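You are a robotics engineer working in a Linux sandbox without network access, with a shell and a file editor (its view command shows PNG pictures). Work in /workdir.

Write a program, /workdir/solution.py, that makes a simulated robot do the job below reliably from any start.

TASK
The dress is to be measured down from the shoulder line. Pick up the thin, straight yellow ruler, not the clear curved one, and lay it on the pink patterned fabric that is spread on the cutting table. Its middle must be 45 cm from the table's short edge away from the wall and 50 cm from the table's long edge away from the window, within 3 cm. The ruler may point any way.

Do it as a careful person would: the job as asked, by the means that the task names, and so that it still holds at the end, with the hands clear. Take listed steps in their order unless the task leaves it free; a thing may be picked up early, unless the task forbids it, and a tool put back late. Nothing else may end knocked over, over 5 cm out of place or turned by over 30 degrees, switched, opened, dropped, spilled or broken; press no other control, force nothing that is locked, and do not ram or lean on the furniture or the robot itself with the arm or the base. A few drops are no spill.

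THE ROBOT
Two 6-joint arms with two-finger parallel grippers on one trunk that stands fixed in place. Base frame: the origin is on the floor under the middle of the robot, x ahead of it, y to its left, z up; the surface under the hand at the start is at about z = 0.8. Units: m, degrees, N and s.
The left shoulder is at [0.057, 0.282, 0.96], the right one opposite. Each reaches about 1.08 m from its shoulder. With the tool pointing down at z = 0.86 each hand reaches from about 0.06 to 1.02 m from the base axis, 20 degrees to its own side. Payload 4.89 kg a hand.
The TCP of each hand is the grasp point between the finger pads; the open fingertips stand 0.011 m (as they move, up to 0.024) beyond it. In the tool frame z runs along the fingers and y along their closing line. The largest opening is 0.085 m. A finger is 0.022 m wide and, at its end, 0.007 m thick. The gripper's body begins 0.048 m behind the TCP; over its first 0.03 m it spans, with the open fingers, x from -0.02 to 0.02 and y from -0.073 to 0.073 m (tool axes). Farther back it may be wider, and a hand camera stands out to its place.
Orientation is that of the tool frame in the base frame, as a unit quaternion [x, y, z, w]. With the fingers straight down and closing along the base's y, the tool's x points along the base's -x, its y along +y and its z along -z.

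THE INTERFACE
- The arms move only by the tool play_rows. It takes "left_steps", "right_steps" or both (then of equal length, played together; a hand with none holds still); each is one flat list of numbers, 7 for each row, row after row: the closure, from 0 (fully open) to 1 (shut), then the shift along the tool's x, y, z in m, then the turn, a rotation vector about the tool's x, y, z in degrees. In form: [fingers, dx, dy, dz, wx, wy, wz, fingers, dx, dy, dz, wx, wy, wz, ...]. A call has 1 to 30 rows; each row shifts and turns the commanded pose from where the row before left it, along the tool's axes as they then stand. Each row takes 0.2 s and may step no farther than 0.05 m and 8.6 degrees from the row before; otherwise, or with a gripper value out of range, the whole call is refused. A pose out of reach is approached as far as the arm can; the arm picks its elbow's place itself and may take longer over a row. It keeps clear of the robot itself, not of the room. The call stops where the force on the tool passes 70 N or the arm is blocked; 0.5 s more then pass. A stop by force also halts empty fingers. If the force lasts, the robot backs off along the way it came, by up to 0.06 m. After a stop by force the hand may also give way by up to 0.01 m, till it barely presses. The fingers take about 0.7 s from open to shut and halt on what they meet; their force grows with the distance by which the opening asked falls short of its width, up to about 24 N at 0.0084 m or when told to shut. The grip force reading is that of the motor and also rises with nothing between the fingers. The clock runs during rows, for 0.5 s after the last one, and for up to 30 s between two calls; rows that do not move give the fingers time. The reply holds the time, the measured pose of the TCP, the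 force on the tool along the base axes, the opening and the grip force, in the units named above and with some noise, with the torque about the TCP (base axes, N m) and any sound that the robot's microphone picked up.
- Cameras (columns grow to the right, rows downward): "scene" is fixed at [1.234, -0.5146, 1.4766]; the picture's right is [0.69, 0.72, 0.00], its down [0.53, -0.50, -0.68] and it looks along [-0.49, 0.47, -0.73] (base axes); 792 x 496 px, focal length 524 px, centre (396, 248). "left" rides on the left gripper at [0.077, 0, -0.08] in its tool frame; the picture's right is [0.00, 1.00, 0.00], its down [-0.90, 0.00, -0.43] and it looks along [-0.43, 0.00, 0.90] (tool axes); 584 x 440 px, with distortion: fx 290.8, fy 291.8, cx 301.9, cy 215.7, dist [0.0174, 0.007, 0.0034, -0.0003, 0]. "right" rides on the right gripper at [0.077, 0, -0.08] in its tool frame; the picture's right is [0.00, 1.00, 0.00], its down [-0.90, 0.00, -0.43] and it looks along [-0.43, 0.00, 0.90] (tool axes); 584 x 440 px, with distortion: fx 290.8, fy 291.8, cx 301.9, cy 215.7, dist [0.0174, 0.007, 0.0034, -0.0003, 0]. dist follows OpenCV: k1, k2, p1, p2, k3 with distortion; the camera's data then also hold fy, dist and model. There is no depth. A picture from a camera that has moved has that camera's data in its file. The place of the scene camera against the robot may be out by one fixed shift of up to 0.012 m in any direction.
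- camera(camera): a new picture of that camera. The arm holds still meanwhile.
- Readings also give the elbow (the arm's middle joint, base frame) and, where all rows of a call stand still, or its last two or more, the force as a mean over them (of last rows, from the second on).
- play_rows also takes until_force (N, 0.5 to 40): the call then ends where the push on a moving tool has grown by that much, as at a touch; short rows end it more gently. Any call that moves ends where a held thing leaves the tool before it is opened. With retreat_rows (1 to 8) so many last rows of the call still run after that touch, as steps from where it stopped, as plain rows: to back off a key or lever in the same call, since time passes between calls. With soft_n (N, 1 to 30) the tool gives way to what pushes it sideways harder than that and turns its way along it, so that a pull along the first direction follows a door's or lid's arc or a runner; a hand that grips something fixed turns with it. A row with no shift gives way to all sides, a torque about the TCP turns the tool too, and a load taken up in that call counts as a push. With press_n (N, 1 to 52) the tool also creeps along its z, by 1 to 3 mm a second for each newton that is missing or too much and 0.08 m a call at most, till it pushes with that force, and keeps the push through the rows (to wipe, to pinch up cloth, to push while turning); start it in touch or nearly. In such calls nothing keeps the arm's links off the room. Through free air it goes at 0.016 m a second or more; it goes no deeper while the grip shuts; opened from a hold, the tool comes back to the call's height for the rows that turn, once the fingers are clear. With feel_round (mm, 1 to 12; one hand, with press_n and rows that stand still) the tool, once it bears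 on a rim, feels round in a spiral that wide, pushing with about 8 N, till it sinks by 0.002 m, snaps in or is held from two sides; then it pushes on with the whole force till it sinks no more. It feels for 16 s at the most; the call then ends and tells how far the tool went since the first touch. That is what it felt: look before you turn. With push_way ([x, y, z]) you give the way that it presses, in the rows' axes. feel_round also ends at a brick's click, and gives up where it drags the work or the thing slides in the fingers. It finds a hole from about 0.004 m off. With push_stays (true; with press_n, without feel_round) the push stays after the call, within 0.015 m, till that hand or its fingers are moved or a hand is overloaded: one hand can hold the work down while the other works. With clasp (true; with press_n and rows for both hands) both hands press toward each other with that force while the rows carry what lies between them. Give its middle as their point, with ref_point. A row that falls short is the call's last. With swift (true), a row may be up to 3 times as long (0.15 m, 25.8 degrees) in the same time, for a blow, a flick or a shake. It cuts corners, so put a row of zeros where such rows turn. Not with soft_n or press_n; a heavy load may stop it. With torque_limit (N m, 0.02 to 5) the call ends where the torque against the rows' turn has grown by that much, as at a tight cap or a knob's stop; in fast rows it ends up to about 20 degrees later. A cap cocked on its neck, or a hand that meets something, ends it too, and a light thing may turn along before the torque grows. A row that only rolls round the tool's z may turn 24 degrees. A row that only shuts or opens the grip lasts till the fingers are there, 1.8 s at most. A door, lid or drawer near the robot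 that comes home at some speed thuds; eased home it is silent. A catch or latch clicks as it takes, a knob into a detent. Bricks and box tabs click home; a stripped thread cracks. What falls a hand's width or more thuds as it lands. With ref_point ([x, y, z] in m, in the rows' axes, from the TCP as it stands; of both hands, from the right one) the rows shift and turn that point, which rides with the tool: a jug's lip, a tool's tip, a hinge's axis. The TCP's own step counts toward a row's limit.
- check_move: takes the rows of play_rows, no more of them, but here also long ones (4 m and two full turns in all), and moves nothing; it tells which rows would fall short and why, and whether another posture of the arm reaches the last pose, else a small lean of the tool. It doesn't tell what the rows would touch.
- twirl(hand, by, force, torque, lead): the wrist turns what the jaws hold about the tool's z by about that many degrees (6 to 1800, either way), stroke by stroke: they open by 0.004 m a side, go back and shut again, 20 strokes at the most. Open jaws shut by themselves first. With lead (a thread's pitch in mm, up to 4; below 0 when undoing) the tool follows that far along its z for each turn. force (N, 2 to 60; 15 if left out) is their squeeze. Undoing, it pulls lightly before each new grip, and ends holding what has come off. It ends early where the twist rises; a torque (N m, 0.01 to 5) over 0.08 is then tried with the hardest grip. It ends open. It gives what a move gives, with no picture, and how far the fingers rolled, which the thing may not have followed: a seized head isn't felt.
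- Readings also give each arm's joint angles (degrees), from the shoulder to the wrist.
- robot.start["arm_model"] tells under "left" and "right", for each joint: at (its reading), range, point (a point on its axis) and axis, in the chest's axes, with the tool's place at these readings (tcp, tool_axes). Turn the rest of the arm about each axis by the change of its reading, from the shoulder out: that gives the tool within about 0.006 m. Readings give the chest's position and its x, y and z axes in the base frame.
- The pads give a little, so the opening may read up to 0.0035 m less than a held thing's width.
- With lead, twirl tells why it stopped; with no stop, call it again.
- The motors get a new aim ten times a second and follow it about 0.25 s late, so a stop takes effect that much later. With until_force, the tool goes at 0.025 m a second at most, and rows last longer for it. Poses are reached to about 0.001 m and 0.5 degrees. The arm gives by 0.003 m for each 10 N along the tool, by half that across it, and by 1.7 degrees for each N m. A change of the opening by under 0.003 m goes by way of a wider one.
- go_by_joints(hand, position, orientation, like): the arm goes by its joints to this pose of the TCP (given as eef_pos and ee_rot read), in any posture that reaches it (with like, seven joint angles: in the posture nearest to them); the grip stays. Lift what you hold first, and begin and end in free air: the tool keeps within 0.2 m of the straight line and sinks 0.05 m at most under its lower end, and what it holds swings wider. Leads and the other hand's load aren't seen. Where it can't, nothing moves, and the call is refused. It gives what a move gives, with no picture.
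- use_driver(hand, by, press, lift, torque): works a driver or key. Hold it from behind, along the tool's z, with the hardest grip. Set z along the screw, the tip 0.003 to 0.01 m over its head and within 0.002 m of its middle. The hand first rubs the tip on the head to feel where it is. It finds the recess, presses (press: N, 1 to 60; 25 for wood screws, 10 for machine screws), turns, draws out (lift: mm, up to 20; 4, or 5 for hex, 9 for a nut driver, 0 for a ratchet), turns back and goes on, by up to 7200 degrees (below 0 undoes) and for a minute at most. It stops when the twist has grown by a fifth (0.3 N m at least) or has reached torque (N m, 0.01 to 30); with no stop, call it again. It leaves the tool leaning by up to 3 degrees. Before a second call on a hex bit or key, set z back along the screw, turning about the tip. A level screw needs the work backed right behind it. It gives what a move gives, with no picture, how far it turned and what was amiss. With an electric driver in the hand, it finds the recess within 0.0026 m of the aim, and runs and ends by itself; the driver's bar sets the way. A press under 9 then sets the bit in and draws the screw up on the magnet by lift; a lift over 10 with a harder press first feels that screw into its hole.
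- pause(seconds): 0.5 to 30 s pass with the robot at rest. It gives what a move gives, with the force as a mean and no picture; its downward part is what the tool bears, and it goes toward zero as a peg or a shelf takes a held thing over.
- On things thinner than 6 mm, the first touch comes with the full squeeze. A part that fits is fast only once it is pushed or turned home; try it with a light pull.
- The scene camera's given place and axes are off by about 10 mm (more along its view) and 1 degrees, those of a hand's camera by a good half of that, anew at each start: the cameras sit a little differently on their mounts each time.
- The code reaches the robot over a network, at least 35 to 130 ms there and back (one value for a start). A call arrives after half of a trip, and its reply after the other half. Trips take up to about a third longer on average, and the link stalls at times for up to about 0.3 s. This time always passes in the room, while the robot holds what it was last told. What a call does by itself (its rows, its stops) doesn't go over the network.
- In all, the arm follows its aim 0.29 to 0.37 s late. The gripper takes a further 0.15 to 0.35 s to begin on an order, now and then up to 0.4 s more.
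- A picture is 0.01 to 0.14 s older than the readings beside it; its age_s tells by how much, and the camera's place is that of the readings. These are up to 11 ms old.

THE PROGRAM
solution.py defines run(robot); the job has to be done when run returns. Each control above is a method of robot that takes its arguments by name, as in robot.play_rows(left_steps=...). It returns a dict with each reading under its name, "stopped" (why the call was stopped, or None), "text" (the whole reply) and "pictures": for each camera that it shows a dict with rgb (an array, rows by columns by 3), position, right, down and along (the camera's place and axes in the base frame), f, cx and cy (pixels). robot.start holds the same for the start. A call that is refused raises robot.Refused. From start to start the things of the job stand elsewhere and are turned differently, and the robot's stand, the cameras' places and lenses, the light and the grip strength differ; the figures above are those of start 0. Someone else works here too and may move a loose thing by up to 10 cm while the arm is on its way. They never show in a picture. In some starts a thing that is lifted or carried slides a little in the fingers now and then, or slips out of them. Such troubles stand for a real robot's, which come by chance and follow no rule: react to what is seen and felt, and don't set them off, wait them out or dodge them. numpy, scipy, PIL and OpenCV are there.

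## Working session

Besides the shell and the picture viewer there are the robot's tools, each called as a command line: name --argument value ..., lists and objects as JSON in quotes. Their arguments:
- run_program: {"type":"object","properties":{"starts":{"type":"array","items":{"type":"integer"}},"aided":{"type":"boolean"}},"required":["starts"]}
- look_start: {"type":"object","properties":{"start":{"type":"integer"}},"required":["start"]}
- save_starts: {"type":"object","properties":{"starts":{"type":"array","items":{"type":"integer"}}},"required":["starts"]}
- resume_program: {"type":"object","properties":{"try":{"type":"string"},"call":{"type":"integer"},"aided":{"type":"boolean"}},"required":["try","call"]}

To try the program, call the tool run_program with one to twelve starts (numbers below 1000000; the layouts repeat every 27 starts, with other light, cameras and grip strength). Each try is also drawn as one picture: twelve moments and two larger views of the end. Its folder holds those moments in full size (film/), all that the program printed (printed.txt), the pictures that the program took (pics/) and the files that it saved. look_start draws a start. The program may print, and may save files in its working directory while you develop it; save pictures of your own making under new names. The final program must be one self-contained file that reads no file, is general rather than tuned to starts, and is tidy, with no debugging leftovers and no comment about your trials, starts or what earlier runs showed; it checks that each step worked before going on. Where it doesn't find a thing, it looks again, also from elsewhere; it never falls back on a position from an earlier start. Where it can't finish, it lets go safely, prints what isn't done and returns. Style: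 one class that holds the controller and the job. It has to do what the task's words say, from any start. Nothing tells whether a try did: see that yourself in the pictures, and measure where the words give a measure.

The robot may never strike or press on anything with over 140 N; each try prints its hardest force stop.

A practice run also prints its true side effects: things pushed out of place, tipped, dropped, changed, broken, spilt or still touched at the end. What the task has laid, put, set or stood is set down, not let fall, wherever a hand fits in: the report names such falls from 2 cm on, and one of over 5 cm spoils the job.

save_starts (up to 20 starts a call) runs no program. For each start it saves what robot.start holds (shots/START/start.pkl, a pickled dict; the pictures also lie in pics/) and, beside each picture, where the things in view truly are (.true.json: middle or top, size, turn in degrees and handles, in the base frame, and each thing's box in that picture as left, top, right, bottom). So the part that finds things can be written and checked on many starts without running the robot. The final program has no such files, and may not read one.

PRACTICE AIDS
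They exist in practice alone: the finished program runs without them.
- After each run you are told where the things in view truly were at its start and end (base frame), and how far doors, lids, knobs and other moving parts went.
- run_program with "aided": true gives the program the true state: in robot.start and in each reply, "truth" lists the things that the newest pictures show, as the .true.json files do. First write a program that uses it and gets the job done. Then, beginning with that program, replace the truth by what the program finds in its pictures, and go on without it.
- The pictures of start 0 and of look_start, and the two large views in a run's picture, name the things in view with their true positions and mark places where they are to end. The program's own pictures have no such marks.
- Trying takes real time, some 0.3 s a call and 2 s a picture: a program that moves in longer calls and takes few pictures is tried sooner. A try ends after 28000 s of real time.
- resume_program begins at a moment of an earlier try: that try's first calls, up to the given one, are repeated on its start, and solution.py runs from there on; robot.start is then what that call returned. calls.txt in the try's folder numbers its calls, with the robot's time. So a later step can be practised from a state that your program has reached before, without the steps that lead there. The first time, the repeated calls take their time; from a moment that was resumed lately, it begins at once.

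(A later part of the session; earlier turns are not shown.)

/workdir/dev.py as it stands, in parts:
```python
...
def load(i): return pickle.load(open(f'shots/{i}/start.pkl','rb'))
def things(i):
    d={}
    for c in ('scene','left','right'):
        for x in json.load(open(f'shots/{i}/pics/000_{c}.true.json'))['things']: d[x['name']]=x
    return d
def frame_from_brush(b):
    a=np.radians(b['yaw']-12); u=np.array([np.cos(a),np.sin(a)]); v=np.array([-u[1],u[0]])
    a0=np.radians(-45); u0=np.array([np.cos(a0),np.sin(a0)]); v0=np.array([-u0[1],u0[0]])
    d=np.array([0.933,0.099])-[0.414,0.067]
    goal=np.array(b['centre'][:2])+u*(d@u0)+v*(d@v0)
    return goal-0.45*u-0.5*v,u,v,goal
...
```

View /workdir/pics/e0.png

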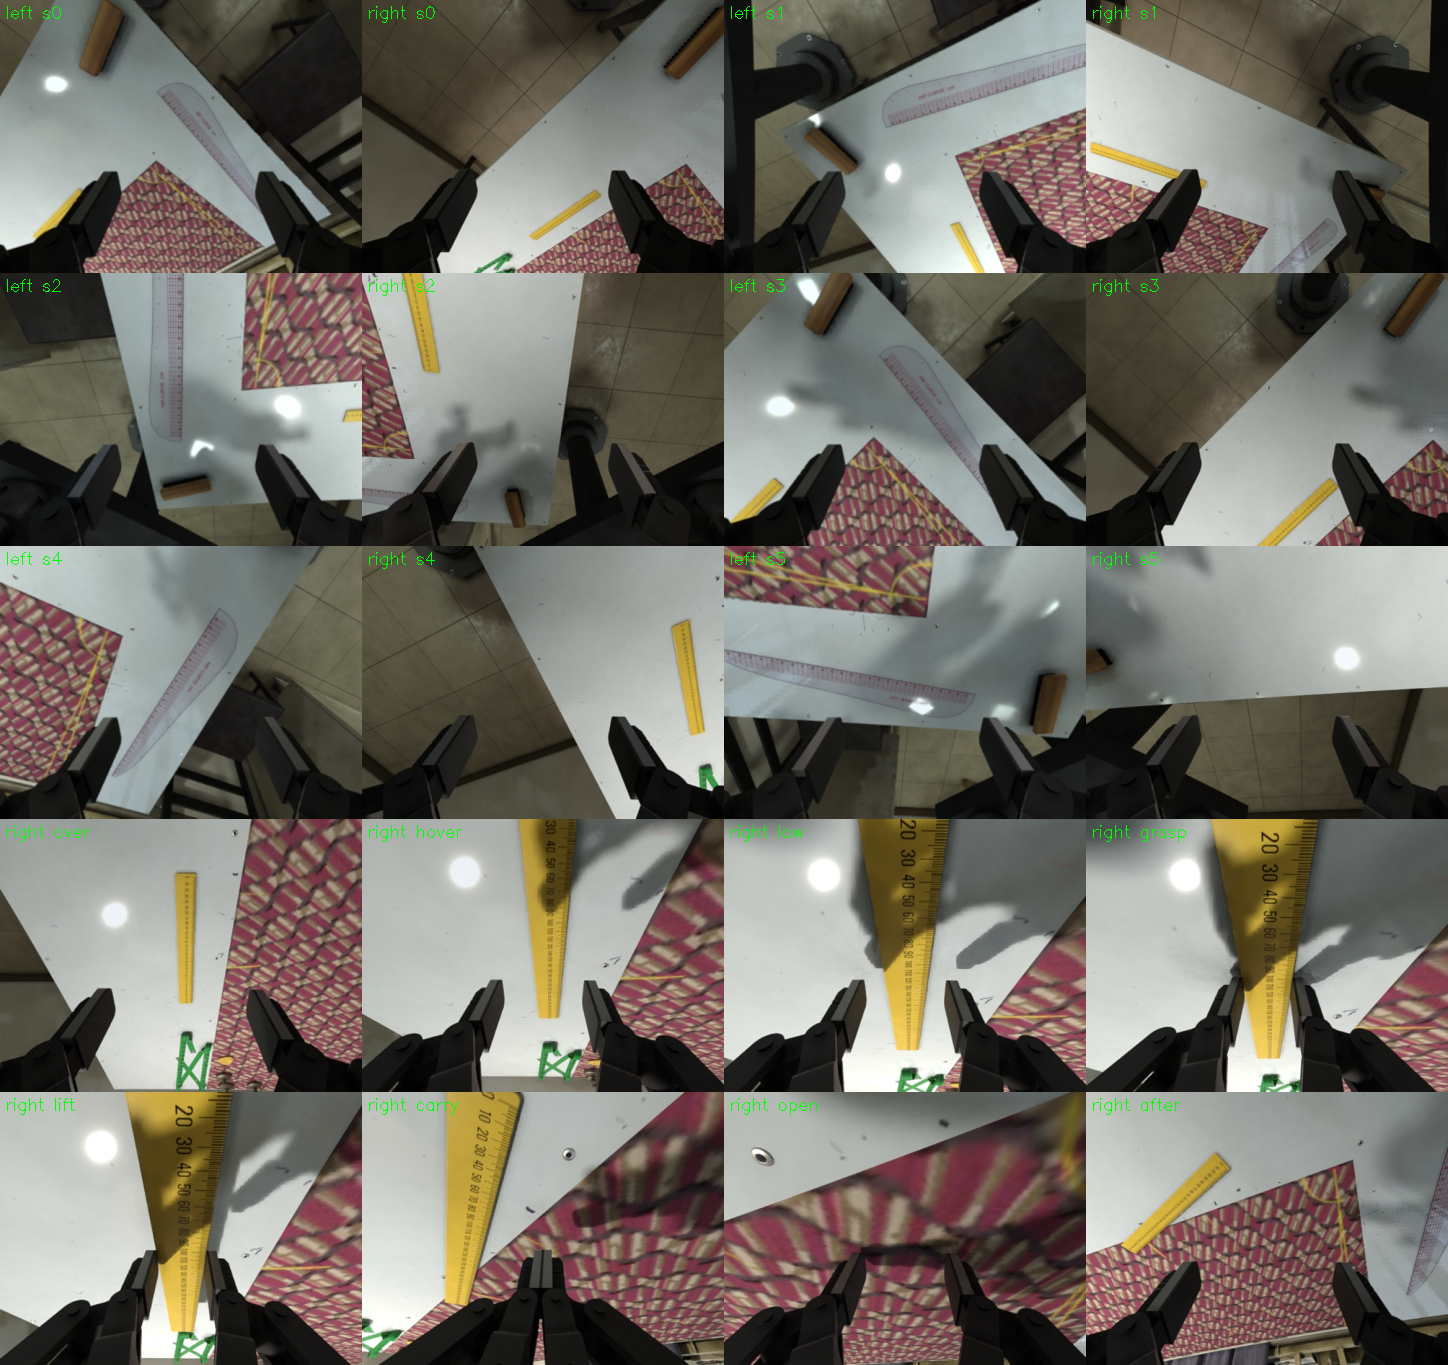

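View /workdir/pics/e3.png

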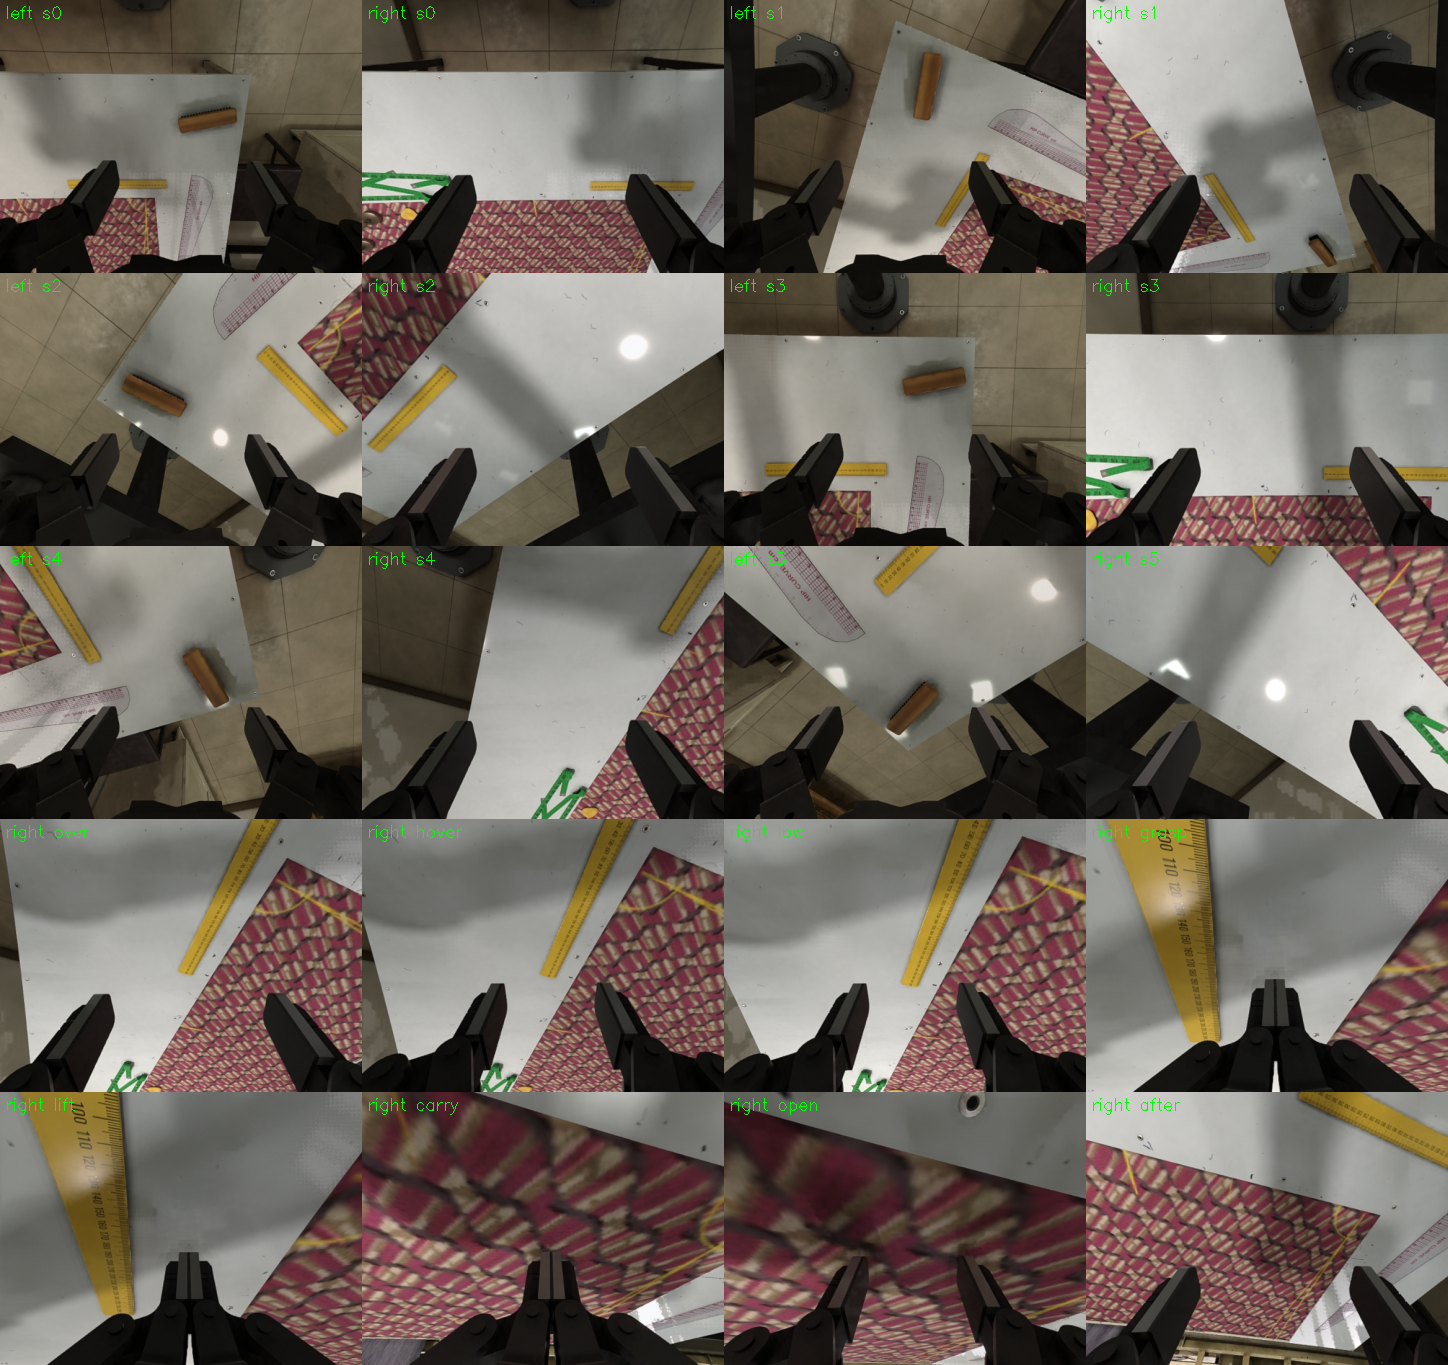

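```bash
cd /workdir; cp solution.py exp1.py; cat > solution.py <<'E'
"""Lay the straight yellow ruler on the fabric, at a place measured from two edges of the table."""
import itertools

import cv2
import numpy as np
from scipy.ndimage import uniform_filter1d
from scipy.optimize import least_squares
from scipy.spatial.transform import Rotation


class RulerJob:
    """Controller and job. Lengths are in m, angles in degrees, places in the base frame.

    A step that cannot go on raises RuntimeError with the reason.
    """

    FROM_SHORT_EDGE = 0.45
    FROM_LONG_EDGE = 0.50
    TOLERANCE = 0.03
    GOOD_ENOUGH = 0.012         # leaves the rest of the tolerance for errors of measurement
    ATTEMPTS = 8

    RULER_LENGTH = 0.312
    RULER_WIDTH = 0.034
    RULER_THICKNESS = 0.003
    NOMINAL_TABLE_Z = 0.8

    SIDE = {"left": 1, "right": -1}
    CAMERAS = ("left", "right", "scene")
    FULL_GAP = 0.085
    READY_GAP = 0.054
    TIP_CORNER = np.array([0.011, 0.0, 0.0225])   # lowest point of a leaning finger, tool frame
    HOVER = 0.07                # heights of the fingertips over the table
    CARRY = 0.04
    NEAR = 0.01
    TOUCH_FORCE = 3.0

    # Poses of the left hand as x, y, height over the table, heading, lean; the right mirrors them.
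    PARK = (0.48, 0.42, 0.32, 0, 0)
    SURVEYS = (
        ((0.50, 0.25, 0.37, 0, 0), (0.70, 0.28, 0.32, -140, 0), (0.55, 0.24, 0.35, -70, 0),
         (0.65, 0.25, 0.35, 0, -20), (0.62, 0.25, 0.32, 60, 15)),
        ((0.72, 0.22, 0.28, 130, 0), (0.45, 0.35, 0.38, 45, 15), (0.60, 0.40, 0.36, -30, 10),
         (0.50, 0.22, 0.40, -100, 0), (0.60, 0.30, 0.30, 10, 15)),
    )

    def __init__(self, robot):
        self.robot = robot
        self.state = robot.start
        self.gap = {hand: self.FULL_GAP for hand in self.SIDE}
        self.arm = {hand: self.measure_arm(hand) for hand in self.SIDE}
        self.mount = {camera: np.zeros(6) for camera in self.CAMERAS}
        self.table_z = self.NOMINAL_TABLE_Z
        self.goal = None
        self.long_way = None
        self.hand = None

    # ------------------------------------------------------------------ geometry

    @staticmethod
    def unit(heading):
        return np.array([np.cos(np.radians(heading)), np.sin(np.radians(heading))])

    @staticmethod
    def heading_of(vector):
        return np.degrees(np.arctan2(vector[1], vector[0]))

    @staticmethod
    def wrap(angle, period=360):
        return (angle + period / 2) % period - period / 2

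    @staticmethod
    def tool_axes(heading, lean):
        """Fingers down, tipped toward the heading by lean, closing level and across the heading."""
        c, s = np.cos(np.radians(heading)), np.sin(np.radians(heading))
        cl, sl = np.cos(np.radians(lean)), np.sin(np.radians(lean))
        return np.array([[-c * cl, -s, c * sl], [-s * cl, c, s * sl], [-sl, 0.0, -cl]])

    def side_pose(self, hand, spec):
        x, y, height, heading, lean = spec
        side = self.SIDE[hand]
        return np.array([x, side * y, self.table_z + height]), self.tool_axes(side * heading, lean)

    def grasp_pose(self, middle, heading, lean, offset, height):
        """The pose whose fingertips straddle a ruler, offset short of its middle."""
        axes = self.tool_axes(heading, lean)
        tips = np.append(middle - offset * self.unit(heading), self.table_z + height)
        return tips - axes @ self.TIP_CORNER, axes

    def measure_arm(self, hand):
        """Link lengths from the robot's own arm model."""
        model = self.robot.start["arm_model"][hand]
        point = np.array(model["point"])
        return {
            "base": point[0] + self.robot.start["chest position"],
            "aside": (point[5] - point[0]) @ model["axis"][1],
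            "stretch": np.linalg.norm(np.cross(point[3] - point[1], model["axis"][1]))
            + np.linalg.norm(point[4] - point[3]),
            "wrist": abs((point[6] - point[5]) @ model["axis"][5]),
            "tool": abs((model["tcp"] - point[5]) @ model["axis"][6]),
        }

    def reaches(self, hand, pose):
        """Whether the arm takes this pose with a bent elbow and the wrist well inside its range."""
        arm, (position, axes) = self.arm[hand], pose
        wrist = position - arm["tool"] * axes[:, 2] - arm["base"]
        radius = np.hypot(wrist[0], wrist[1])
        if radius < 0.3:
            return False
        swing = np.arctan2(wrist[1], wrist[0]) - np.arcsin(arm["aside"] / radius)
        link = np.cross(axes[:, 2], [-np.sin(swing), np.cos(swing), 0.0])
        link /= np.linalg.norm(link)
        bent = np.linalg.norm(wrist - arm["wrist"] * link) < arm["stretch"] - 0.012
        return bent and -axes[:, 0] @ link > np.cos(np.radians(125))

    # ------------------------------------------------------------------ motion

    def pose(self, hand):
        return (np.array(self.state[hand + "_eef_pos"]),
                Rotation.from_quat(self.state[hand + "_ee_rot"]).as_matrix())

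    def play(self, steps, **options):
        """Play six-number steps for each hand with its present grip; returns why it stopped."""
        rows = {}
        for hand, hand_steps in steps.items():
            closure = 1 - self.gap[hand] / self.FULL_GAP
            rows[hand + "_steps"] = [float(x) for step in hand_steps for x in (closure, *step)]
        self.state = self.robot.play_rows(**rows, **options)
        return self.state["stopped"]

    def move(self, targets, step=0.03, turn=7.0, **options):
        """Move hands in straight lines to their poses; returns why it stopped early, or None."""
        legs, count = {}, 1
        for hand, (position, axes) in targets.items():
            here, now = self.pose(hand)
            shift = now.T @ (position - here)
            twist = Rotation.from_matrix(now.T @ axes).as_rotvec(degrees=True)
            legs[hand] = shift, twist
            count = max(count, np.linalg.norm(shift) / step, np.linalg.norm(twist) / turn)
        count = int(np.ceil(count))
        for first in range(0, count, 30):
            shares = np.arange(first, min(first + 30, count)) / count
            steps = {}
            for hand, (shift, twist) in legs.items():
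                undo = Rotation.from_rotvec(-np.outer(shares, twist), degrees=True)
                steps[hand] = [np.append(part, twist) / count for part in undo.apply(shift)]
            stopped = self.play(steps, **options)
            if stopped:
                return stopped
        return None

    def arrived(self, hand, pose):
        here, now = self.pose(hand)
        angle = np.degrees(Rotation.from_matrix(now.T @ pose[1]).magnitude())
        return np.linalg.norm(here - pose[0]) < 0.008 and angle < 3

    def travel(self, targets, **pace):
        """A move through free air, which has to arrive."""
        for _ in range(3):
            stopped = self.move(targets, **pace)
            if stopped:
                raise RuntimeError(f"a move was stopped ({stopped})")
            if all(self.arrived(hand, pose) for hand, pose in targets.items()):
                return
        raise RuntimeError("an arm did not reach its pose")

    def set_gap(self, hand, gap):
        self.gap[hand] = gap
        self.play({hand: np.zeros((6, 6))})

    def rise(self, hand, height):
        """Go straight up till the fingertips are at least that high."""
        position, axes = self.pose(hand)
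        missing = self.table_z + height - (position + axes @ self.TIP_CORNER)[2]
        if missing > 0:
            self.move({hand: (position + [0, 0, missing], axes)}, step=0.012)

    def touch_down(self, hand, pose):
        """Sink slowly toward a pose below the surface; true if the fingertips came to rest on it."""
        for _ in range(3):
            if not self.move({hand: pose}, step=0.001, until_force=self.TOUCH_FORCE):
                return False
            position, axes = self.pose(hand)
            if (position + axes @ self.TIP_CORNER)[2] < self.table_z + 0.006:
                return True
            if self.state[hand + "_force"][2] > self.TOUCH_FORCE:
                return False
        return False

    def holding(self, hand):
        return abs(self.state[hand + "_finger_gap"] - self.RULER_WIDTH) < 0.006

    def use_hand(self, hand):
        """Make this the working hand, with the other one out of its way."""
        if hand != self.hand:
            other = "left" if hand == "right" else "right"
            self.travel({other: self.side_pose(other, self.PARK)})
            self.hand = hand

    # ------------------------------------------------------------------ cameras

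    def picture(self, camera):
        return dict(self.robot.camera(camera=camera)["pictures"][camera], camera=camera)

    def camera_pose(self, picture, mount=None):
        """Place and axes of a picture's camera, corrected for how it sits on its mount."""
        mount = self.mount[picture["camera"]] if mount is None else mount
        axes = np.column_stack([picture["right"], picture["down"], picture["along"]])
        return (picture["position"] + axes @ mount[:3],
                axes @ Rotation.from_rotvec(mount[3:], degrees=True).as_matrix())

    @staticmethod
    def lens(picture):
        matrix = np.array([[picture["f"], 0, picture["cx"]],
                           [0, picture.get("fy", picture["f"]), picture["cy"]], [0, 0, 1.0]])
        return matrix, np.array(picture.get("dist", np.zeros(5)), float)

    def rays(self, picture, pixels):
        """Unit directions of pixels in the camera's own frame."""
        if len(pixels) == 0:
            return np.zeros((0, 3))
        flat = cv2.undistortPoints(np.array(pixels, float).reshape(-1, 1, 2), *self.lens(picture))
        rays = np.column_stack([flat[:, 0], np.ones(len(flat))])
        return rays / np.linalg.norm(rays, axis=1, keepdims=True)

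    def on_table(self, picture, rays):
        """Where rays meet the table's plane; those that miss it end far away."""
        place, axes = self.camera_pose(picture)
        rays = rays @ axes.T
        return place[:2] + rays[:, :2] * (place[2] - self.table_z) / np.maximum(-rays[:, 2:], 1e-3)

    def colours_at(self, picture, points, height=0.0):
        """The picture's colours (0 to 1) on a grid of table points; black where it has none."""
        place, axes = self.camera_pose(picture)
        matrix, (k1, k2, p1, p2, k3) = self.lens(picture)
        local = (points - place[:2]) @ axes[:2] + (self.table_z + height - place[2]) * axes[2]
        depth = np.maximum(local[..., 2], 1e-3)
        x, y = np.clip(local[..., 0] / depth, -2, 2), np.clip(local[..., 1] / depth, -2, 2)
        r2 = x * x + y * y
        radial = 1 + r2 * (k1 + r2 * (k2 + r2 * k3))
        column = matrix[0, 0] * (x * radial + 2 * p1 * x * y + p2 * (r2 + 2 * x * x)) + matrix[0, 2]
        row = matrix[1, 1] * (y * radial + p1 * (r2 + 2 * y * y) + 2 * p2 * x * y) + matrix[1, 2]
        column[r2 > 3] = -10
        return cv2.remap(picture["rgb"].astype(np.float32) / 255, column.astype(np.float32),
                         row.astype(np.float32), cv2.INTER_LINEAR)

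    def grid(self, middle, heading, along, across):
        """Table points round a middle: rows run along the heading, columns across it."""
        return (middle + along[:, None, None] * self.unit(heading)
                + across[None, :, None] * self.unit(heading + 90))

    @staticmethod
    def pink(colours):
        hue, saturation, value = cv2.split(cv2.cvtColor(colours, cv2.COLOR_RGB2HSV))
        return ((hue > 315) | (hue < 5)) & (saturation > 0.35) & (value > 0.15)

    @staticmethod
    def yellow(colours):
        hue, saturation, value = cv2.split(cv2.cvtColor(colours, cv2.COLOR_RGB2HSV))
        return (hue > 35) & (hue < 65) & (saturation > 0.48) & (value > 0.18)

    # ------------------------------------------------------------------ the table

    def brightness_steps(self, picture):
        """Points where a pale surface borders something darker.

        Returns their rays, and the rays of points a little farther along each border, which
        runs with the pale side on its left as seen from above.
        """
        smooth = cv2.GaussianBlur(picture["rgb"].astype(np.float32), (0, 0), 1.5)
        pale = smooth.min(axis=2)
        rows, columns = np.nonzero(cv2.Canny(pale.astype(np.uint8), 15, 35, L2gradient=True)[8:-8, 8:-8])
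        rows, columns = rows + 8, columns + 8
        slope = np.column_stack([cv2.GaussianBlur(part, (0, 0), 2)[rows, columns]
                                 for part in np.gradient(pale)[::-1]])
        slope /= np.linalg.norm(slope, axis=1, keepdims=True) + 1e-9
        pixels = np.column_stack([columns, rows])
        inside, outside = (smooth[tuple(np.rint(pixels + k * slope).astype(int).T[::-1])] for k in (5, -5))
        keep = ((inside.min(axis=1) > 1.3 * outside.min(axis=1) + 5)
                & (inside.min(axis=1) > np.maximum(0.7 * inside.max(axis=1), 50)))
        onward = pixels + slope[:, ::-1] * [-1, 1]
        return self.rays(picture, pixels[keep]), self.rays(picture, onward[keep])

    def steps_on_table(self, picture):
        """Places of a picture's brightness steps and the headings toward their pale side."""
        if "steps" not in picture:
            picture["steps"] = self.brightness_steps(picture)
        points, onward = (self.on_table(picture, rays) for rays in picture["steps"])
        return points, self.heading_of((onward - points).T) + 90

    def guess_corner(self, pictures):
        """Vote for two edges at right angles that are near the robot and have the fabric inside.

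        The robot stands on the free side of the table, so these are the edges away from the wall
        and the window. A corner is (heading, a, b): the first edge holds the points p with
        p . unit(heading) = a, the second those with p . unit(heading + 90) = b.
        """
        span = np.arange(-1.5, 1.5, 0.02)
        area = self.grid(np.zeros(2), 0, span, span)
        fabric = np.vstack([area[self.pink(self.colours_at(p, area))] for p in pictures])
        if len(fabric) < 50:
            return None
        fabric = np.median(fabric, axis=0)
        points, inward = map(np.concatenate, zip(*map(self.steps_on_table, pictures)))
        bins = np.arange(-0.9, 0.9, 0.005)
        votes, offsets = np.zeros(360), np.zeros(360)
        for heading in range(360):
            facing = points[np.abs(self.wrap(inward - heading)) < 6]
            counts = uniform_filter1d(np.histogram(facing @ self.unit(heading), bins)[0] * 5.0, 5)
            counts[bins[1:] > fabric @ self.unit(heading)] = 0
            votes[heading], offsets[heading] = counts.max(), bins[counts.argmax()] + 0.0025
        first = int(np.argmax(votes * np.roll(votes, -90)))
        second = (first + 90) % 360
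        if min(votes[first], votes[second]) < 150:
            return None
        return np.array([first, offsets[first], offsets[second]])

    def on_edge(self, picture, corner, edge, gate):
        """Which of a picture's brightness steps belong to edge 0 or 1 of the corner."""
        points, inward = self.steps_on_table(picture)
        heading = corner[0] + 90 * edge
        return ((np.abs(points @ self.unit(heading) - corner[1 + edge]) < gate)
                & (np.abs(self.wrap(inward - heading)) < 10)
                & (points @ self.unit(corner[0] + 90 * (1 - edge)) > corner[2 - edge]))

    def fit_corner(self, pictures, corner, gate):
        """Fit the corner, the table's height and the camera mounts so that all pictures agree.

        Returns the corner and the typical misfit in pixels.
        """
        sightings = []
        for picture, edge in itertools.product(pictures, (0, 1)):
            rays = picture["steps"][0][self.on_edge(picture, corner, edge, gate)]
            if len(rays) >= 40:
                sightings.append((picture, edge, rays[::4]))
        if min(sum(edge == k for _, edge, _ in sightings) for k in (0, 1)) < 3:
            return corner, np.inf
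        spread = np.outer([0.6, 0.6, 1.2], [0.01, 0.01, 0.01, 1, 1, 1])

        def unpack(x):
            return (corner + x[:3] * [1, 0.01, 0.01], self.NOMINAL_TABLE_Z + 0.003 * x[3],
                    dict(zip(self.CAMERAS, x[4:].reshape(3, 6) * spread)))

        def misfits(x):
            trial, table_z, mounts = unpack(x)
            parts = []
            for picture, edge, rays in sightings:
                place, axes = self.camera_pose(picture, mounts[picture["camera"]])
                inward = self.unit(trial[0] + 90 * edge)
                normal = np.append(inward * (place[2] - table_z), trial[1 + edge] - place[:2] @ inward)
                parts.append(picture["f"] * rays @ (axes.T @ normal) / np.linalg.norm(normal))
            return np.concatenate(parts)

        def residuals(x):
            pixels = misfits(x)
            return np.append(0.7 * pixels / (1 + pixels ** 2) ** 0.25, x[3:])

        best = least_squares(residuals, np.zeros(22), max_nfev=25).x
        fitted, self.table_z, self.mount = unpack(best)
        return fitted, np.median(np.abs(misfits(best)))

    def edge_length(self, pictures, corner, edge):
        """How much of an edge the pictures show."""
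        along = self.unit(corner[0] + 90 * (1 - edge))
        seen = np.concatenate([self.steps_on_table(p)[0][self.on_edge(p, corner, edge, 0.006)] @ along
                               for p in pictures]) - corner[2 - edge]
        return 0.05 * np.count_nonzero(np.histogram(seen, np.arange(0, 3, 0.05))[0] >= 3)

    def measure_goal(self, pictures):
        """Work out the ruler's place from the table's edges; true if it is sound and on the fabric."""
        self.mount = {camera: np.zeros(6) for camera in self.CAMERAS}
        self.table_z = self.NOMINAL_TABLE_Z
        corner = self.guess_corner(pictures)
        if corner is None:
            return False
        for gate in (0.04, 0.012, 0.005):
            corner, misfit = self.fit_corner(pictures, corner, gate)
        lengths = [self.edge_length(pictures, corner, edge) for edge in (0, 1)]
        if misfit > 1.0 or max(lengths) < 1.15 * min(lengths):
            return False
        long_edge = int(np.argmax(lengths))
        distances = np.full(2, self.FROM_SHORT_EDGE)
        distances[long_edge] = self.FROM_LONG_EDGE
        inward = np.array([self.unit(corner[0]), self.unit(corner[0] + 90)])
        self.goal = (corner[1:] + distances) @ inward
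        self.long_way = self.heading_of(inward[1 - long_edge])
        span = np.arange(-0.06, 0.06, 0.003)
        patch = self.grid(self.goal, 0, span, span)
        return any(self.pink(self.colours_at(p, patch)).mean() > 0.15 for p in pictures)

    def survey(self):
        """Look round with both hands till the goal is measured; returns the pictures."""
        pictures = [dict(self.robot.start["pictures"][c], camera=c) for c in self.CAMERAS]
        for poses in self.SURVEYS:
            for spec in poses:
                self.travel({hand: self.side_pose(hand, spec) for hand in self.SIDE}, turn=8.0)
                pictures += [self.picture(hand) for hand in self.SIDE]
            if self.measure_goal(pictures):
                return pictures
        raise RuntimeError("the table's edges were not found")

    # ------------------------------------------------------------------ the ruler

    def trace_strip(self, picture, middle, heading):
        """Fit a yellow strip of the ruler's width near a guess: its middle, heading and length."""
        along, across = np.arange(-0.34, 0.34, 0.001), np.arange(-0.035, 0.0351, 0.0005)
        colours = self.colours_at(picture, self.grid(middle, heading, along, across), self.RULER_THICKNESS)
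        mask = self.yellow(cv2.blur(colours, (1, 5))).astype(np.uint8)
        mask = cv2.morphologyEx(mask, cv2.MORPH_CLOSE, np.ones((5, 9), np.uint8))
        mask = cv2.morphologyEx(mask, cv2.MORPH_OPEN, np.ones((25, 35), np.uint8))
        count, labels, stats, _ = cv2.connectedComponentsWithStats(mask)
        if count < 2:
            return None
        widths = mask.sum(axis=1) * 0.0005
        clean = np.abs(widths - self.RULER_WIDTH) < 0.007
        if clean.sum() < 70:
            return None
        centres = mask[clean] @ across / mask[clean].sum(axis=1)
        slope, aside = np.polyfit(along[clean], centres, 1)
        if np.std(centres - slope * along[clean]) > 0.002:
            return None
        ends = along[widths > 0][[0, -1]]
        return {"middle": middle + ends.mean() * self.unit(heading)
                + (aside + slope * ends.mean()) * self.unit(heading + 90),
                "heading": heading + np.degrees(np.arctan(slope)), "length": ends[1] - ends[0]}

    def see_ruler(self, picture):
        """The ruler, or as much of it as the picture shows; None if there is none."""
        cell = 0.003
        area = self.grid(np.zeros(2), 0, np.arange(0.2, 1.45, cell), np.arange(-0.8, 0.8, cell))
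        mask = self.yellow(self.colours_at(picture, area, self.RULER_THICKNESS)).astype(np.uint8)
        mask = cv2.morphologyEx(cv2.medianBlur(mask, 5), cv2.MORPH_OPEN,
                                cv2.getStructuringElement(cv2.MORPH_ELLIPSE, (7, 7)))
        count, labels = cv2.connectedComponents(mask)
        strips = []
        for label in range(1, count):
            points = area[labels == label]
            if len(points) * cell ** 2 < 0.05 * self.RULER_WIDTH:
                continue
            variances, directions = np.linalg.eigh(np.cov(points.T))
            if np.sqrt(12 * variances[0]) > 1.6 * self.RULER_WIDTH:
                continue
            strip = self.trace_strip(picture, points.mean(axis=0), self.heading_of(directions[:, 1]))
            strip = strip and self.trace_strip(picture, strip["middle"], strip["heading"])
            if strip and strip["length"] < self.RULER_LENGTH + 0.03:
                strips.append(strip)
        return min(strips, key=self.length_error, default=None)

    def length_error(self, strip):
        return abs(strip["length"] - self.RULER_LENGTH)

    def look_at(self, hand, spot, swing, height):
        """Picture a spot from above, with the fingers out of the way; None if out of reach."""
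        heading = self.heading_of(spot - self.arm[hand]["base"][:2]) + swing
        for lean in (10, 15, 20, 25, 30, 35):
            back = height * np.tan(np.radians(lean + 12))
            pose = (np.append(spot - back * self.unit(heading), self.table_z + height),
                    self.tool_axes(heading, lean))
            if self.reaches(hand, pose):
                self.use_hand(hand)
                self.gap[hand] = self.FULL_GAP
                self.travel({hand: pose})
                return self.picture(hand)
        return None

    def search_ruler(self):
        """Draw both hands back and sweep the table with all cameras for a glimpse of the ruler."""
        self.hand = None
        for spec in (self.PARK, *itertools.chain(*self.SURVEYS)):
            self.travel({hand: self.side_pose(hand, spec) for hand in self.SIDE})
            strips = [self.see_ruler(self.picture(camera)) for camera in self.CAMERAS]
            if any(strips):
                return min(filter(None, strips), key=self.length_error)
        raise RuntimeError("the yellow ruler was not found")

    def locate_ruler(self, hand, spot):
        """Measure the whole ruler from close by, from other places if part of it is hidden."""
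        for _ in range(3):
            for swing, height in ((0, 0.30), (25, 0.26), (-25, 0.34)):
                picture = self.look_at(hand, spot, swing, height)
                strip = picture and self.see_ruler(picture)
                if strip and self.length_error(strip) < 0.01:
                    return strip
                strip = strip or self.see_ruler(self.picture("scene")) or self.search_ruler()
                spot = strip["middle"]
            hand = "left" if hand == "right" else "right"
        raise RuntimeError("the yellow ruler could not be seen whole")

    def between_fingers(self, hand, ruler):
        """Whether the hand's camera still shows the ruler where the hand is going for it."""
        strip = self.see_ruler(self.picture(hand))
        if not strip:
            return False
        shift = ruler["middle"] - strip["middle"]
        hidden = max(self.RULER_LENGTH - strip["length"], 0)
        return (abs(shift @ self.unit(strip["heading"] + 90)) < 0.007
                and abs(shift @ self.unit(strip["heading"])) < hidden / 2 + 0.02
                and abs(self.wrap(strip["heading"] - ruler["heading"], 180)) < 5)

    # ------------------------------------------------------------------ the job

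    def plan(self, ruler):
        """The most upright and central grasp with which one arm reaches both ruler and goal.

        Leaning the tool along the ruler and gripping short of its middle both add reach. If that
        is not enough, the ruler is laid nearer to the robot first, to be taken anew from there.
        """
        def feasible(hand, middle, heading, lean, offset):
            return all(self.reaches(hand, self.grasp_pose(middle, heading, lean, offset, height))
                       for height in (self.HOVER, 0.0))

        grips = itertools.product((0, 0.08, 0.16), range(0, 26, 5), np.arange(-0.12, 0.121, 0.015))
        for short, lean, offset in sorted(grips, key=lambda g: 60 * g[0] + (g[1] / 20) ** 2 + (g[2] / 0.035) ** 2):
            target = self.goal * (1 - short / np.linalg.norm(self.goal))
            options = []
            for hand, pick in itertools.product(self.SIDE, (ruler["heading"], ruler["heading"] + 180)):
                if not feasible(hand, ruler["middle"], pick, lean, offset):
                    continue
                for turn in sorted(range(-140, 141, 10), key=abs):
                    if all(feasible(hand, ruler["middle"] + share * (target - ruler["middle"]),
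                                    pick + share * turn, lean, offset) for share in (1, 0.75, 0.5, 0.25)):
                        options.append((abs(turn), hand, pick, pick + turn))
                        break
            if options:
                _, hand, pick, put = min(options)
                return hand, (ruler["middle"], pick, lean, offset), (target, put, lean, offset)
        raise RuntimeError("the ruler or its place is out of reach")

    def pick_up(self, hand, ruler, grasp):
        """Set the fingertips on the table either side of the ruler, grip and lift; true if it came."""
        self.use_hand(hand)
        self.gap[hand] = self.READY_GAP
        self.travel({hand: self.grasp_pose(*grasp, self.HOVER)})
        self.travel({hand: self.grasp_pose(*grasp, self.NEAR)}, step=0.012)
        if not (self.between_fingers(hand, ruler)
                and self.touch_down(hand, self.grasp_pose(*grasp, -0.015))
                and self.between_fingers(hand, ruler)):
            return False
        self.set_gap(hand, 0.0)
        if self.holding(hand):
            self.rise(hand, self.CARRY)
        return self.holding(hand)

    def carry(self, hand, place):
        """Take the ruler to just over its place; true if it is still in the fingers."""
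        for height, step in ((self.CARRY, 0.015), (self.NEAR, 0.008)):
            pose = self.grasp_pose(*place, height)
            self.move({hand: pose}, step=step, turn=4.0)
            if not (self.holding(hand) and self.arrived(hand, pose)):
                return False
        return True

    def let_go(self, hand):
        """Set down what the hand holds right where it is, open the fingers and lift them clear."""
        if self.gap[hand] < self.READY_GAP:
            if self.state[hand + "_finger_gap"] > self.RULER_THICKNESS / 2:
                position, axes = self.pose(hand)
                position[2] = self.table_z - 0.015 - (axes @ self.TIP_CORNER)[2]
                self.touch_down(hand, (position, axes))
            self.set_gap(hand, self.READY_GAP)
        self.rise(hand, self.HOVER)

    def lay_ruler(self):
        """Move the ruler till it is seen at the goal; returns how far off its middle is."""
        pictures = self.survey()
        glimpse = (self.see_ruler(self.picture("scene"))
                   or next(filter(None, map(self.see_ruler, pictures[::-1])), None)
                   or self.search_ruler())
        hand = min(self.SIDE, key=lambda h: np.linalg.norm(glimpse["middle"] - self.arm[h]["base"][:2]))
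        ruler = self.locate_ruler(hand, glimpse["middle"])
        laid = False
        for _ in range(self.ATTEMPTS):
            hand, grasp, place = self.plan(ruler)
            lifted = self.pick_up(hand, ruler, grasp)
            laid = lifted and self.carry(hand, place)
            if not laid:
                print("The ruler", "did not arrive in the fingers;" if lifted else "was not picked up;",
                      "looking again.")
            self.let_go(hand)
            ruler = self.locate_ruler(hand, place[0] if laid else self.pose(hand)[0][:2])
            if laid and np.linalg.norm(ruler["middle"] - self.goal) < self.GOOD_ENOUGH:
                break
        return np.linalg.norm(ruler["middle"] - self.goal)

    def run(self):
        try:
            miss = self.lay_ruler()
        except (RuntimeError, self.robot.Refused) as reason:
            print(f"Not done: the ruler is not confirmed at its place on the fabric: {reason}.")
            for hand in self.SIDE:
                self.let_go(hand)
            return
        verdict = "Done" if miss < self.TOLERANCE else "Not done"
        print(f"{verdict}: the ruler's middle is {100 * miss:.1f} cm from its place on the fabric.")


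def run(robot):
    RulerJob(robot).run()
E
cat > off.py <<'E'
from dev import *
import importlib,solution,time,types,glob,os
def job(i):
    return solution.RulerJob(types.SimpleNamespace(start=load(i%27 if i%27<20 else 0)))
def pics(d):
    out=[]
    for f in sorted(glob.glob(d+'/pics/*.png')):
        p=json.load(open(f[:-4]+'.json')); p={k:(np.array(v) if isinstance(v,list) else v) for k,v in p.items()}
        p['rgb']=np.array(Image.open(f).convert('RGB')); p['camera']=f[:-4].split('_')[-1]; p['name']=os.path.basename(f)[:-4]; out.append(p)
    return out
E
python3 - <<'E'
from off import *
for i in (0,3):
    P=pics(f'runs/003_start{i}'); j=job(i); c,u,v,g=frame_from_brush(things(i)['clothes brush'])
    for n in (9,13,15):
        t=time.time(); ok=j.measure_goal(P[:n]); print(i,n,ok,None if j.goal is None else ((j.goal-g)*1000).round(1),j.long_way,round(j.table_z,4),round(time.time()-t,1))
        for k,m in j.mount.items(): print('   ',k,(m[:3]*1000).round(1),m[3:].round(2))
    cr=j.guess_corner(P[:13]); cr,mf=j.fit_corner(P[:13],cr,0.012); print(cr,mf,[j.edge_length(P[:13],cr,e) for e in (0,1)])
    for p in P:
        s=j.see_ruler(p); print(p['name'],s and (s['middle'].round(4),round(s['heading'],1),round(s['length'],3)))
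E
```

```text
0 9 False None None 0.8 1.1
    left [1.1 1.2 1.2] [-0.24 -0.19 -0.21]
    right [ 4.1  1.1 -0.3] [ 0.19  0.02 -0.59]
    scene [-1.2  1.8  0.3] [-0.22 -0.7   0.19]
0 13 True [ 3.  -2.3] -45.14877001855838 0.7995 1.0
    left [1.1 0.7 3.4] [-0.23 -0.23  0.06]
    right [5.  1.4 0.6] [ 0.18 -0.1  -0.4 ]
    scene [-2.8  0.9 -0.3] [-0.28 -0.57  0.36]
0 15 True [ 2.9 -2.1] -45.11312665860871 0.7996 1.0
    left [0.6 0.8 2.8] [-0.22 -0.17  0.04]
    right [5.  0.7 1.6] [ 0.1  -0.09 -0.44]
    scene [-2.5  1.1 -0.2] [-0.26 -0.59  0.34]
[3.14848974e+02 1.41567765e-01 2.31850604e-01] 0.24133267551829016 [np.float64(0.9500000000000001), np.float64(1.1)]
000_left None
000_right (array([ 0.9542, -0.1979]), np.float64(134.8), np.float64(0.308))
000_scene (array([ 0.951 , -0.1959]), np.float64(134.9), np.float64(0.308))
002_left (array([ 0.955 , -0.2006]), np.float64(134.8), np.float64(0.289))
003_right (array([ 0.9548, -0.1983]), np.float64(134.8), np.float64(0.308))
005_left (array([ 0.9494, -0.1948]), np.float64(134.8), np.float64(0.299))
006_right (array([ 0.9818, -0.2254]), np.float64(134.8), np.float64(0.23))
009_left None
010_right (array([ 0.9069, -0.1521]), np.float64(134.9), np.float64(0.177))
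012_left (array([ 0.8913, -0.1356]), np.float64(134.9), np.float64(0.136))
013_right (array([ 0.9317, -0.1744]), np.float64(134.9), np.float64(0.244))
016_left None
017_right (array([ 0.954, -0.198]), np.float64(134.8), np.float64(0.308))
019_left None
020_right None
023_scene (array([ 0.951 , -0.1959]), np.float64(134.9), np.float64(0.308))
025_right (array([ 0.954 , -0.1969]), np.float64(134.8), np.float64(0.308))
028_right (array([ 0.9655, -0.208 ]), np.float64(134.8), np.float64(0.278))
030_right (array([ 0.9614, -0.2043]), np.float64(134.8), np.float64(0.288))
035_right (array([ 0.9615, -0.2032]), np.float64(134.4), np.float64(0.292))
038_right None
039_scene (array([ 0.9482, -0.1913]), np.float64(134.4), np.float64(0.29))
041_right (array([ 0.9606, -0.1122]), np.float64(152.6), np.float64(0.314))
046_right None
050_right (array([ 0.9566, -0.1102]), np.float64(152.8), np.float64(0.314))
051_scene (array([ 0.9516, -0.1086]), np.float64(152.9), np.float64(0.308))
3 9 True [-0.1 -6.3] -90.30905578710993 0.8005 1.6
    left [ 3.8  6.6 -5.9] [ 0.26 -0.01 -0.02]
    right [1.9 0.5 9. ] [-0.24 -0.15  0.57]
    scene [-2.7  6.9  2.2] [-0.84 -0.28  1.51]
3 13 True [ 0.5 -5.8] -90.23025994748875 0.7986 2.0
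    left [ 3.9  6.4 -4.2] [ 0.35 -0.   -0.12]
    right [ 2.   2.4 11.2] [ 0.03 -0.29  0.4 ]
    scene [-3.2  7.7  2.5] [-0.89 -0.28  1.45]
3 15 True [ 0.8 -5.4] -90.17489263591166 0.7984 1.7
    left [ 4.  6. -4.] [ 0.3   0.   -0.18]
    right [ 0.3  0.8 13.1] [-0.12 -0.07  0.42]
    scene [-3.1  7.6  2.5] [-0.92 -0.29  1.41]
[269.75560786  -0.40869876   0.4804794 ] 0.2398684282426955 [np.float64(0.75), np.float64(1.2000000000000002)]
000_left (array([0.8151, 0.0978]), np.float64(90.0), np.float64(0.174))
000_right (array([ 0.8178, -0.0032]), np.float64(89.7), np.float64(0.233))
000_scene (array([0.8152, 0.0325]), np.float64(89.7), np.float64(0.306))
002_left (array([0.8147, 0.0314]), np.float64(89.9), np.float64(0.306))
003_right (array([0.8171, 0.0325]), np.float64(90.1), np.float64(0.308))
005_left (array([0.8154, 0.0318]), np.float64(89.8), np.float64(0.309))
006_right (array([0.8192, 0.0321]), np.float64(89.8), np.float64(0.309))
009_left (array([0.816 , 0.0318]), np.float64(89.7), np.float64(0.31))
010_right (array([0.8197, 0.0348]), np.float64(89.7), np.float64(0.314))
013_left (array([0.8158, 0.0316]), np.float64(89.7), np.float64(0.309))
014_right (array([0.8183, 0.03  ]), np.float64(90.1), np.float64(0.304))
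016_left (array([0.8152, 0.076 ]), np.float64(89.9), np.float64(0.22))
017_right (array([ 0.8193, -0.0509]), np.float64(90.1), np.float64(0.142))
020_left (array([0.8158, 0.139 ]), np.float64(89.1), np.float64(0.096))
021_right None
023_scene (array([0.8152, 0.0325]), np.float64(89.7), np.float64(0.307))
025_right (array([0.8187, 0.025 ]), np.float64(89.8), np.float64(0.298))
028_right (array([0.8189, 0.0173]), np.float64(89.7), np.float64(0.284))
030_right (array([0.8194, 0.012 ]), np.float64(89.7), np.float64(0.272))
046_right (array([0.7343, 0.0114]), np.float64(84.2), np.float64(0.174))
048_right (array([0.7343, 0.0114]), np.float64(84.2), np.float64(0.174))
049_scene (array([0.7414, 0.0859]), np.float64(84.8), np.float64(0.306))
052_right None
057_right None
060_right (array([0.7388, 0.0694]), np.float64(84.4), np.float64(0.219))
061_scene (array([0.7453, 0.1304]), np.float64(84.6), np.float64(0.216))
```

```bash
cd /workdir; cp solution.py master.py; cat > harness.py <<'E'


class Logged(RulerJob):
    def log(self, *a):
        with open("log.txt", "a") as f: print(self.state["time"], *a, file=f)
    def play(self, steps, **o):
        r = super().play(steps, **o); q = self.state
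        if len(steps) == 1:
            h = next(iter(steps)); p, R = self.pose(h)
            self.log(h, len(steps[h]), q[h+"_eef_pos"], "tip %.4f roll %.1f" % ((p+R@self.TIP_CORNER)[2], np.degrees(R[2,1])), "F", q[h+"_force"], "gap", q[h+"_finger_gap"], q[h+"_finger_force"], "elb", q[h+"_joint angles"][3], (r or "")[:75], [l for l in q["text"].split("\n") if "sound" in l or "heard" in l] or "")
        return r
    def picture(self, c):
        q = self.robot.camera(camera=c)
        if "truth" in q: self.log("truth", [(t["centre"], t["yaw"], t["tilt"]) for t in q["truth"] if t["name"] == "ruler"])
        return dict(q["pictures"][c], camera=c)
    def see_ruler(self, p):
        s = super().see_ruler(p); self.log("see", p["camera"], s and "%s %.1f %.3f" % (s["middle"].round(4), s["heading"], s["length"])); return s
    def edge_length(self, *a):
        r = super().edge_length(*a); self.log("EDGE %.2f" % r); return r
    def measure_goal(self, P):
        r = super().measure_goal(P); self.log("GOAL", r, self.goal, self.table_z); return r
    def plan(self, r, *a):
        p = super().plan(r, *a); self.log("PLAN", p[0], "pick %.0f put %.0f lean %.0f off %.3f" % (p[1][1], *p[2][1:]), p[2][0].round(3)); return p


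def run(robot):
    Logged(robot).run()
E
cat master.py harness.py > solution.py
```

```text
(no output)
```

run_program --starts '[0,1,2,3,4,5,6,11]'

```text
start 0: the program ran to its end; ended at 49 s after 33 calls; force stops 0; side effects: none; picture: runs/004_start0/film.png
truly, at the start (base frame, m): ruler middle [0.953, -0.197, 0.801], turned -45.0 degrees; cutting table top [1.179, 0.002, 0.8], turned -45.0 degrees; curved ruler middle [0.719, 0.379, 0.801], turned -52.0 degrees; clothes brush middle [0.414, 0.067, 0.816], turned -33.0 degrees
truly, at the end (base frame, m): ruler middle [0.935, 0.098, 0.803], turned 25.0 degrees; cutting table top [1.179, 0.002, 0.8], turned -45.0 degrees; curved ruler middle [0.719, 0.379, 0.801], turned -52.0 degrees
Done: the ruler's middle is 0.2 cm from its place on the fabric.

start 1: the program ran to its end; ended at 52 s after 33 calls; force stops 0; side effects: none; picture: runs/004_start1/film.png
truly, at the start (base frame, m): ruler middle [0.966, -0.245, 0.801], turned -45.0 degrees; cutting table top [1.179, -0.069, 0.8], turned -45.0 degrees; curved ruler middle [0.704, 0.245, 0.801], turned -52.0 degrees; clothes brush middle [0.414, -0.004, 0.816], turned -33.0 degrees
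truly, at the end (base frame, m): ruler middle [0.935, 0.027, 0.803], turned 25.0 degrees; cutting table top [1.179, -0.069, 0.8], turned -45.0 degrees; curved ruler middle [0.704, 0.245, 0.801], turned -52.0 degrees
Done: the ruler's middle is 0.2 cm from its place on the fabric.

start 2: the program ran to its end; ended at 58 s after 34 calls; force stops 0; side effects: none; picture: runs/004_start2/film.png
truly, at the start (base frame, m): ruler middle [0.897, -0.099, 0.801], turned -45.0 degrees; cutting table top [1.143, 0.037, 0.8], turned -45.0 degrees; curved ruler middle [0.636, 0.319, 0.801], turned -52.0 degrees; clothes brush middle [0.378, 0.103, 0.816], turned -33.0 degrees
truly, at the end (base frame, m): ruler middle [0.9, 0.134, 0.803], turned -45.0 degrees; cutting table top [1.143, 0.037, 0.8], turned -45.0 degrees; curved ruler middle [0.636, 0.319, 0.801], turned -52.0 degrees
Done: the ruler's middle is 0.1 cm from its place on the fabric.

start 3: the program ran to its end; ended at 62 s after 38 calls; force stops 0; side effects: none; picture: runs/004_start3/film.png
truly, at the start (base frame, m): ruler middle [0.817, 0.033, 0.801], turned -90.0 degrees; cutting table top [1.085, -0.282, 0.8], turned -90.0 degrees; clothes brush middle [0.59, 0.305, 0.816], turned -78.0 degrees
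truly, at the end (base frame, m): ruler middle [0.983, -0.042, 0.803], turned -150.0 degrees; cutting table top [1.085, -0.282, 0.8], turned -90.0 degrees; clothes brush middle [0.59, 0.305, 0.816], turned -78.0 degrees
Done: the ruler's middle is 0.5 cm from its place on the fabric.

start 4: the program ran to its end; ended at 53 s after 34 calls; force stops 0; side effects: none; picture: runs/004_start4/film.png
truly, at the start (base frame, m): ruler middle [0.913, -0.064, 0.801], turned -45.0 degrees; cutting table top [1.179, 0.002, 0.8], turned -45.0 degrees; clothes brush middle [0.414, 0.067, 0.816], turned -33.0 degrees; curved ruler middle [0.796, 0.408, 0.801], turned -52.0 degrees
truly, at the end (base frame, m): ruler middle [0.934, 0.096, 0.803], turned -45.0 degrees; cutting table top [1.179, 0.002, 0.8], turned -45.0 degrees; curved ruler middle [0.796, 0.408, 0.801], turned -52.0 degrees
Done: the ruler's middle is 0.2 cm from its place on the fabric.

start 5: the program ran to its end; ended at 50 s after 33 calls; force stops 0; side effects: none; picture: runs/004_start5/film.png
truly, at the start (base frame, m): ruler middle [0.786, 0.042, 0.801], turned -45.0 degrees; clothes brush middle [0.449, 0.103, 0.816], turned -33.0 degrees; curved ruler middle [0.808, 0.42, 0.801], turned -52.0 degrees
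truly, at the end (base frame, m): ruler middle [0.969, 0.133, 0.803], turned -45.0 degrees; cutting table top [1.214, 0.037, 0.8], turned -45.0 degrees; curved ruler middle [0.808, 0.42, 0.801], turned -52.0 degrees
Done: the ruler's middle is 0.1 cm from its place on the fabric.

start 6: the program ran to its end; ended at 85 s after 53 calls; force stops 0; side effects: none; picture: runs/004_start6/film.png
truly, at the start (base frame, m): ruler middle [0.827, -0.074, 0.801], turned -45.0 degrees; curved ruler middle [0.715, 0.312, 0.801], turned -52.0 degrees; clothes brush middle [0.414, -0.004, 0.816], turned -33.0 degrees
truly, at the end (base frame, m): ruler middle [0.934, 0.026, 0.803], turned -37.0 degrees; cutting table top [1.179, -0.069, 0.8], turned -45.0 degrees; curved ruler middle [0.715, 0.312, 0.801], turned -52.0 degrees
The ruler was not picked up; looking again.
The ruler was not picked up; looking again.
Done: the ruler's middle is 0.1 cm from its place on the fabric.

start 11: the program ran to its end; ended at 58 s after 39 calls; force stops 0; side effects: none; picture: runs/004_start11/film.png
truly, at the start (base frame, m): ruler middle [0.998, -0.186, 0.801], turned -45.0 degrees; cutting table top [1.214, -0.033, 0.8], turned -45.0 degrees; clothes brush middle [0.449, 0.032, 0.816], turned -33.0 degrees; curved ruler middle [0.741, 0.283, 0.801], turned -52.0 degrees
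truly, at the end (base frame, m): ruler middle [0.969, 0.061, 0.803], turned 24.0 degrees; cutting table top [1.214, -0.033, 0.8], turned -45.0 degrees; curved ruler middle [0.741, 0.283, 0.801], turned -52.0 degrees
The ruler was not picked up; looking again.
Done: the ruler's middle is 0.1 cm from its place on the fabric.
```

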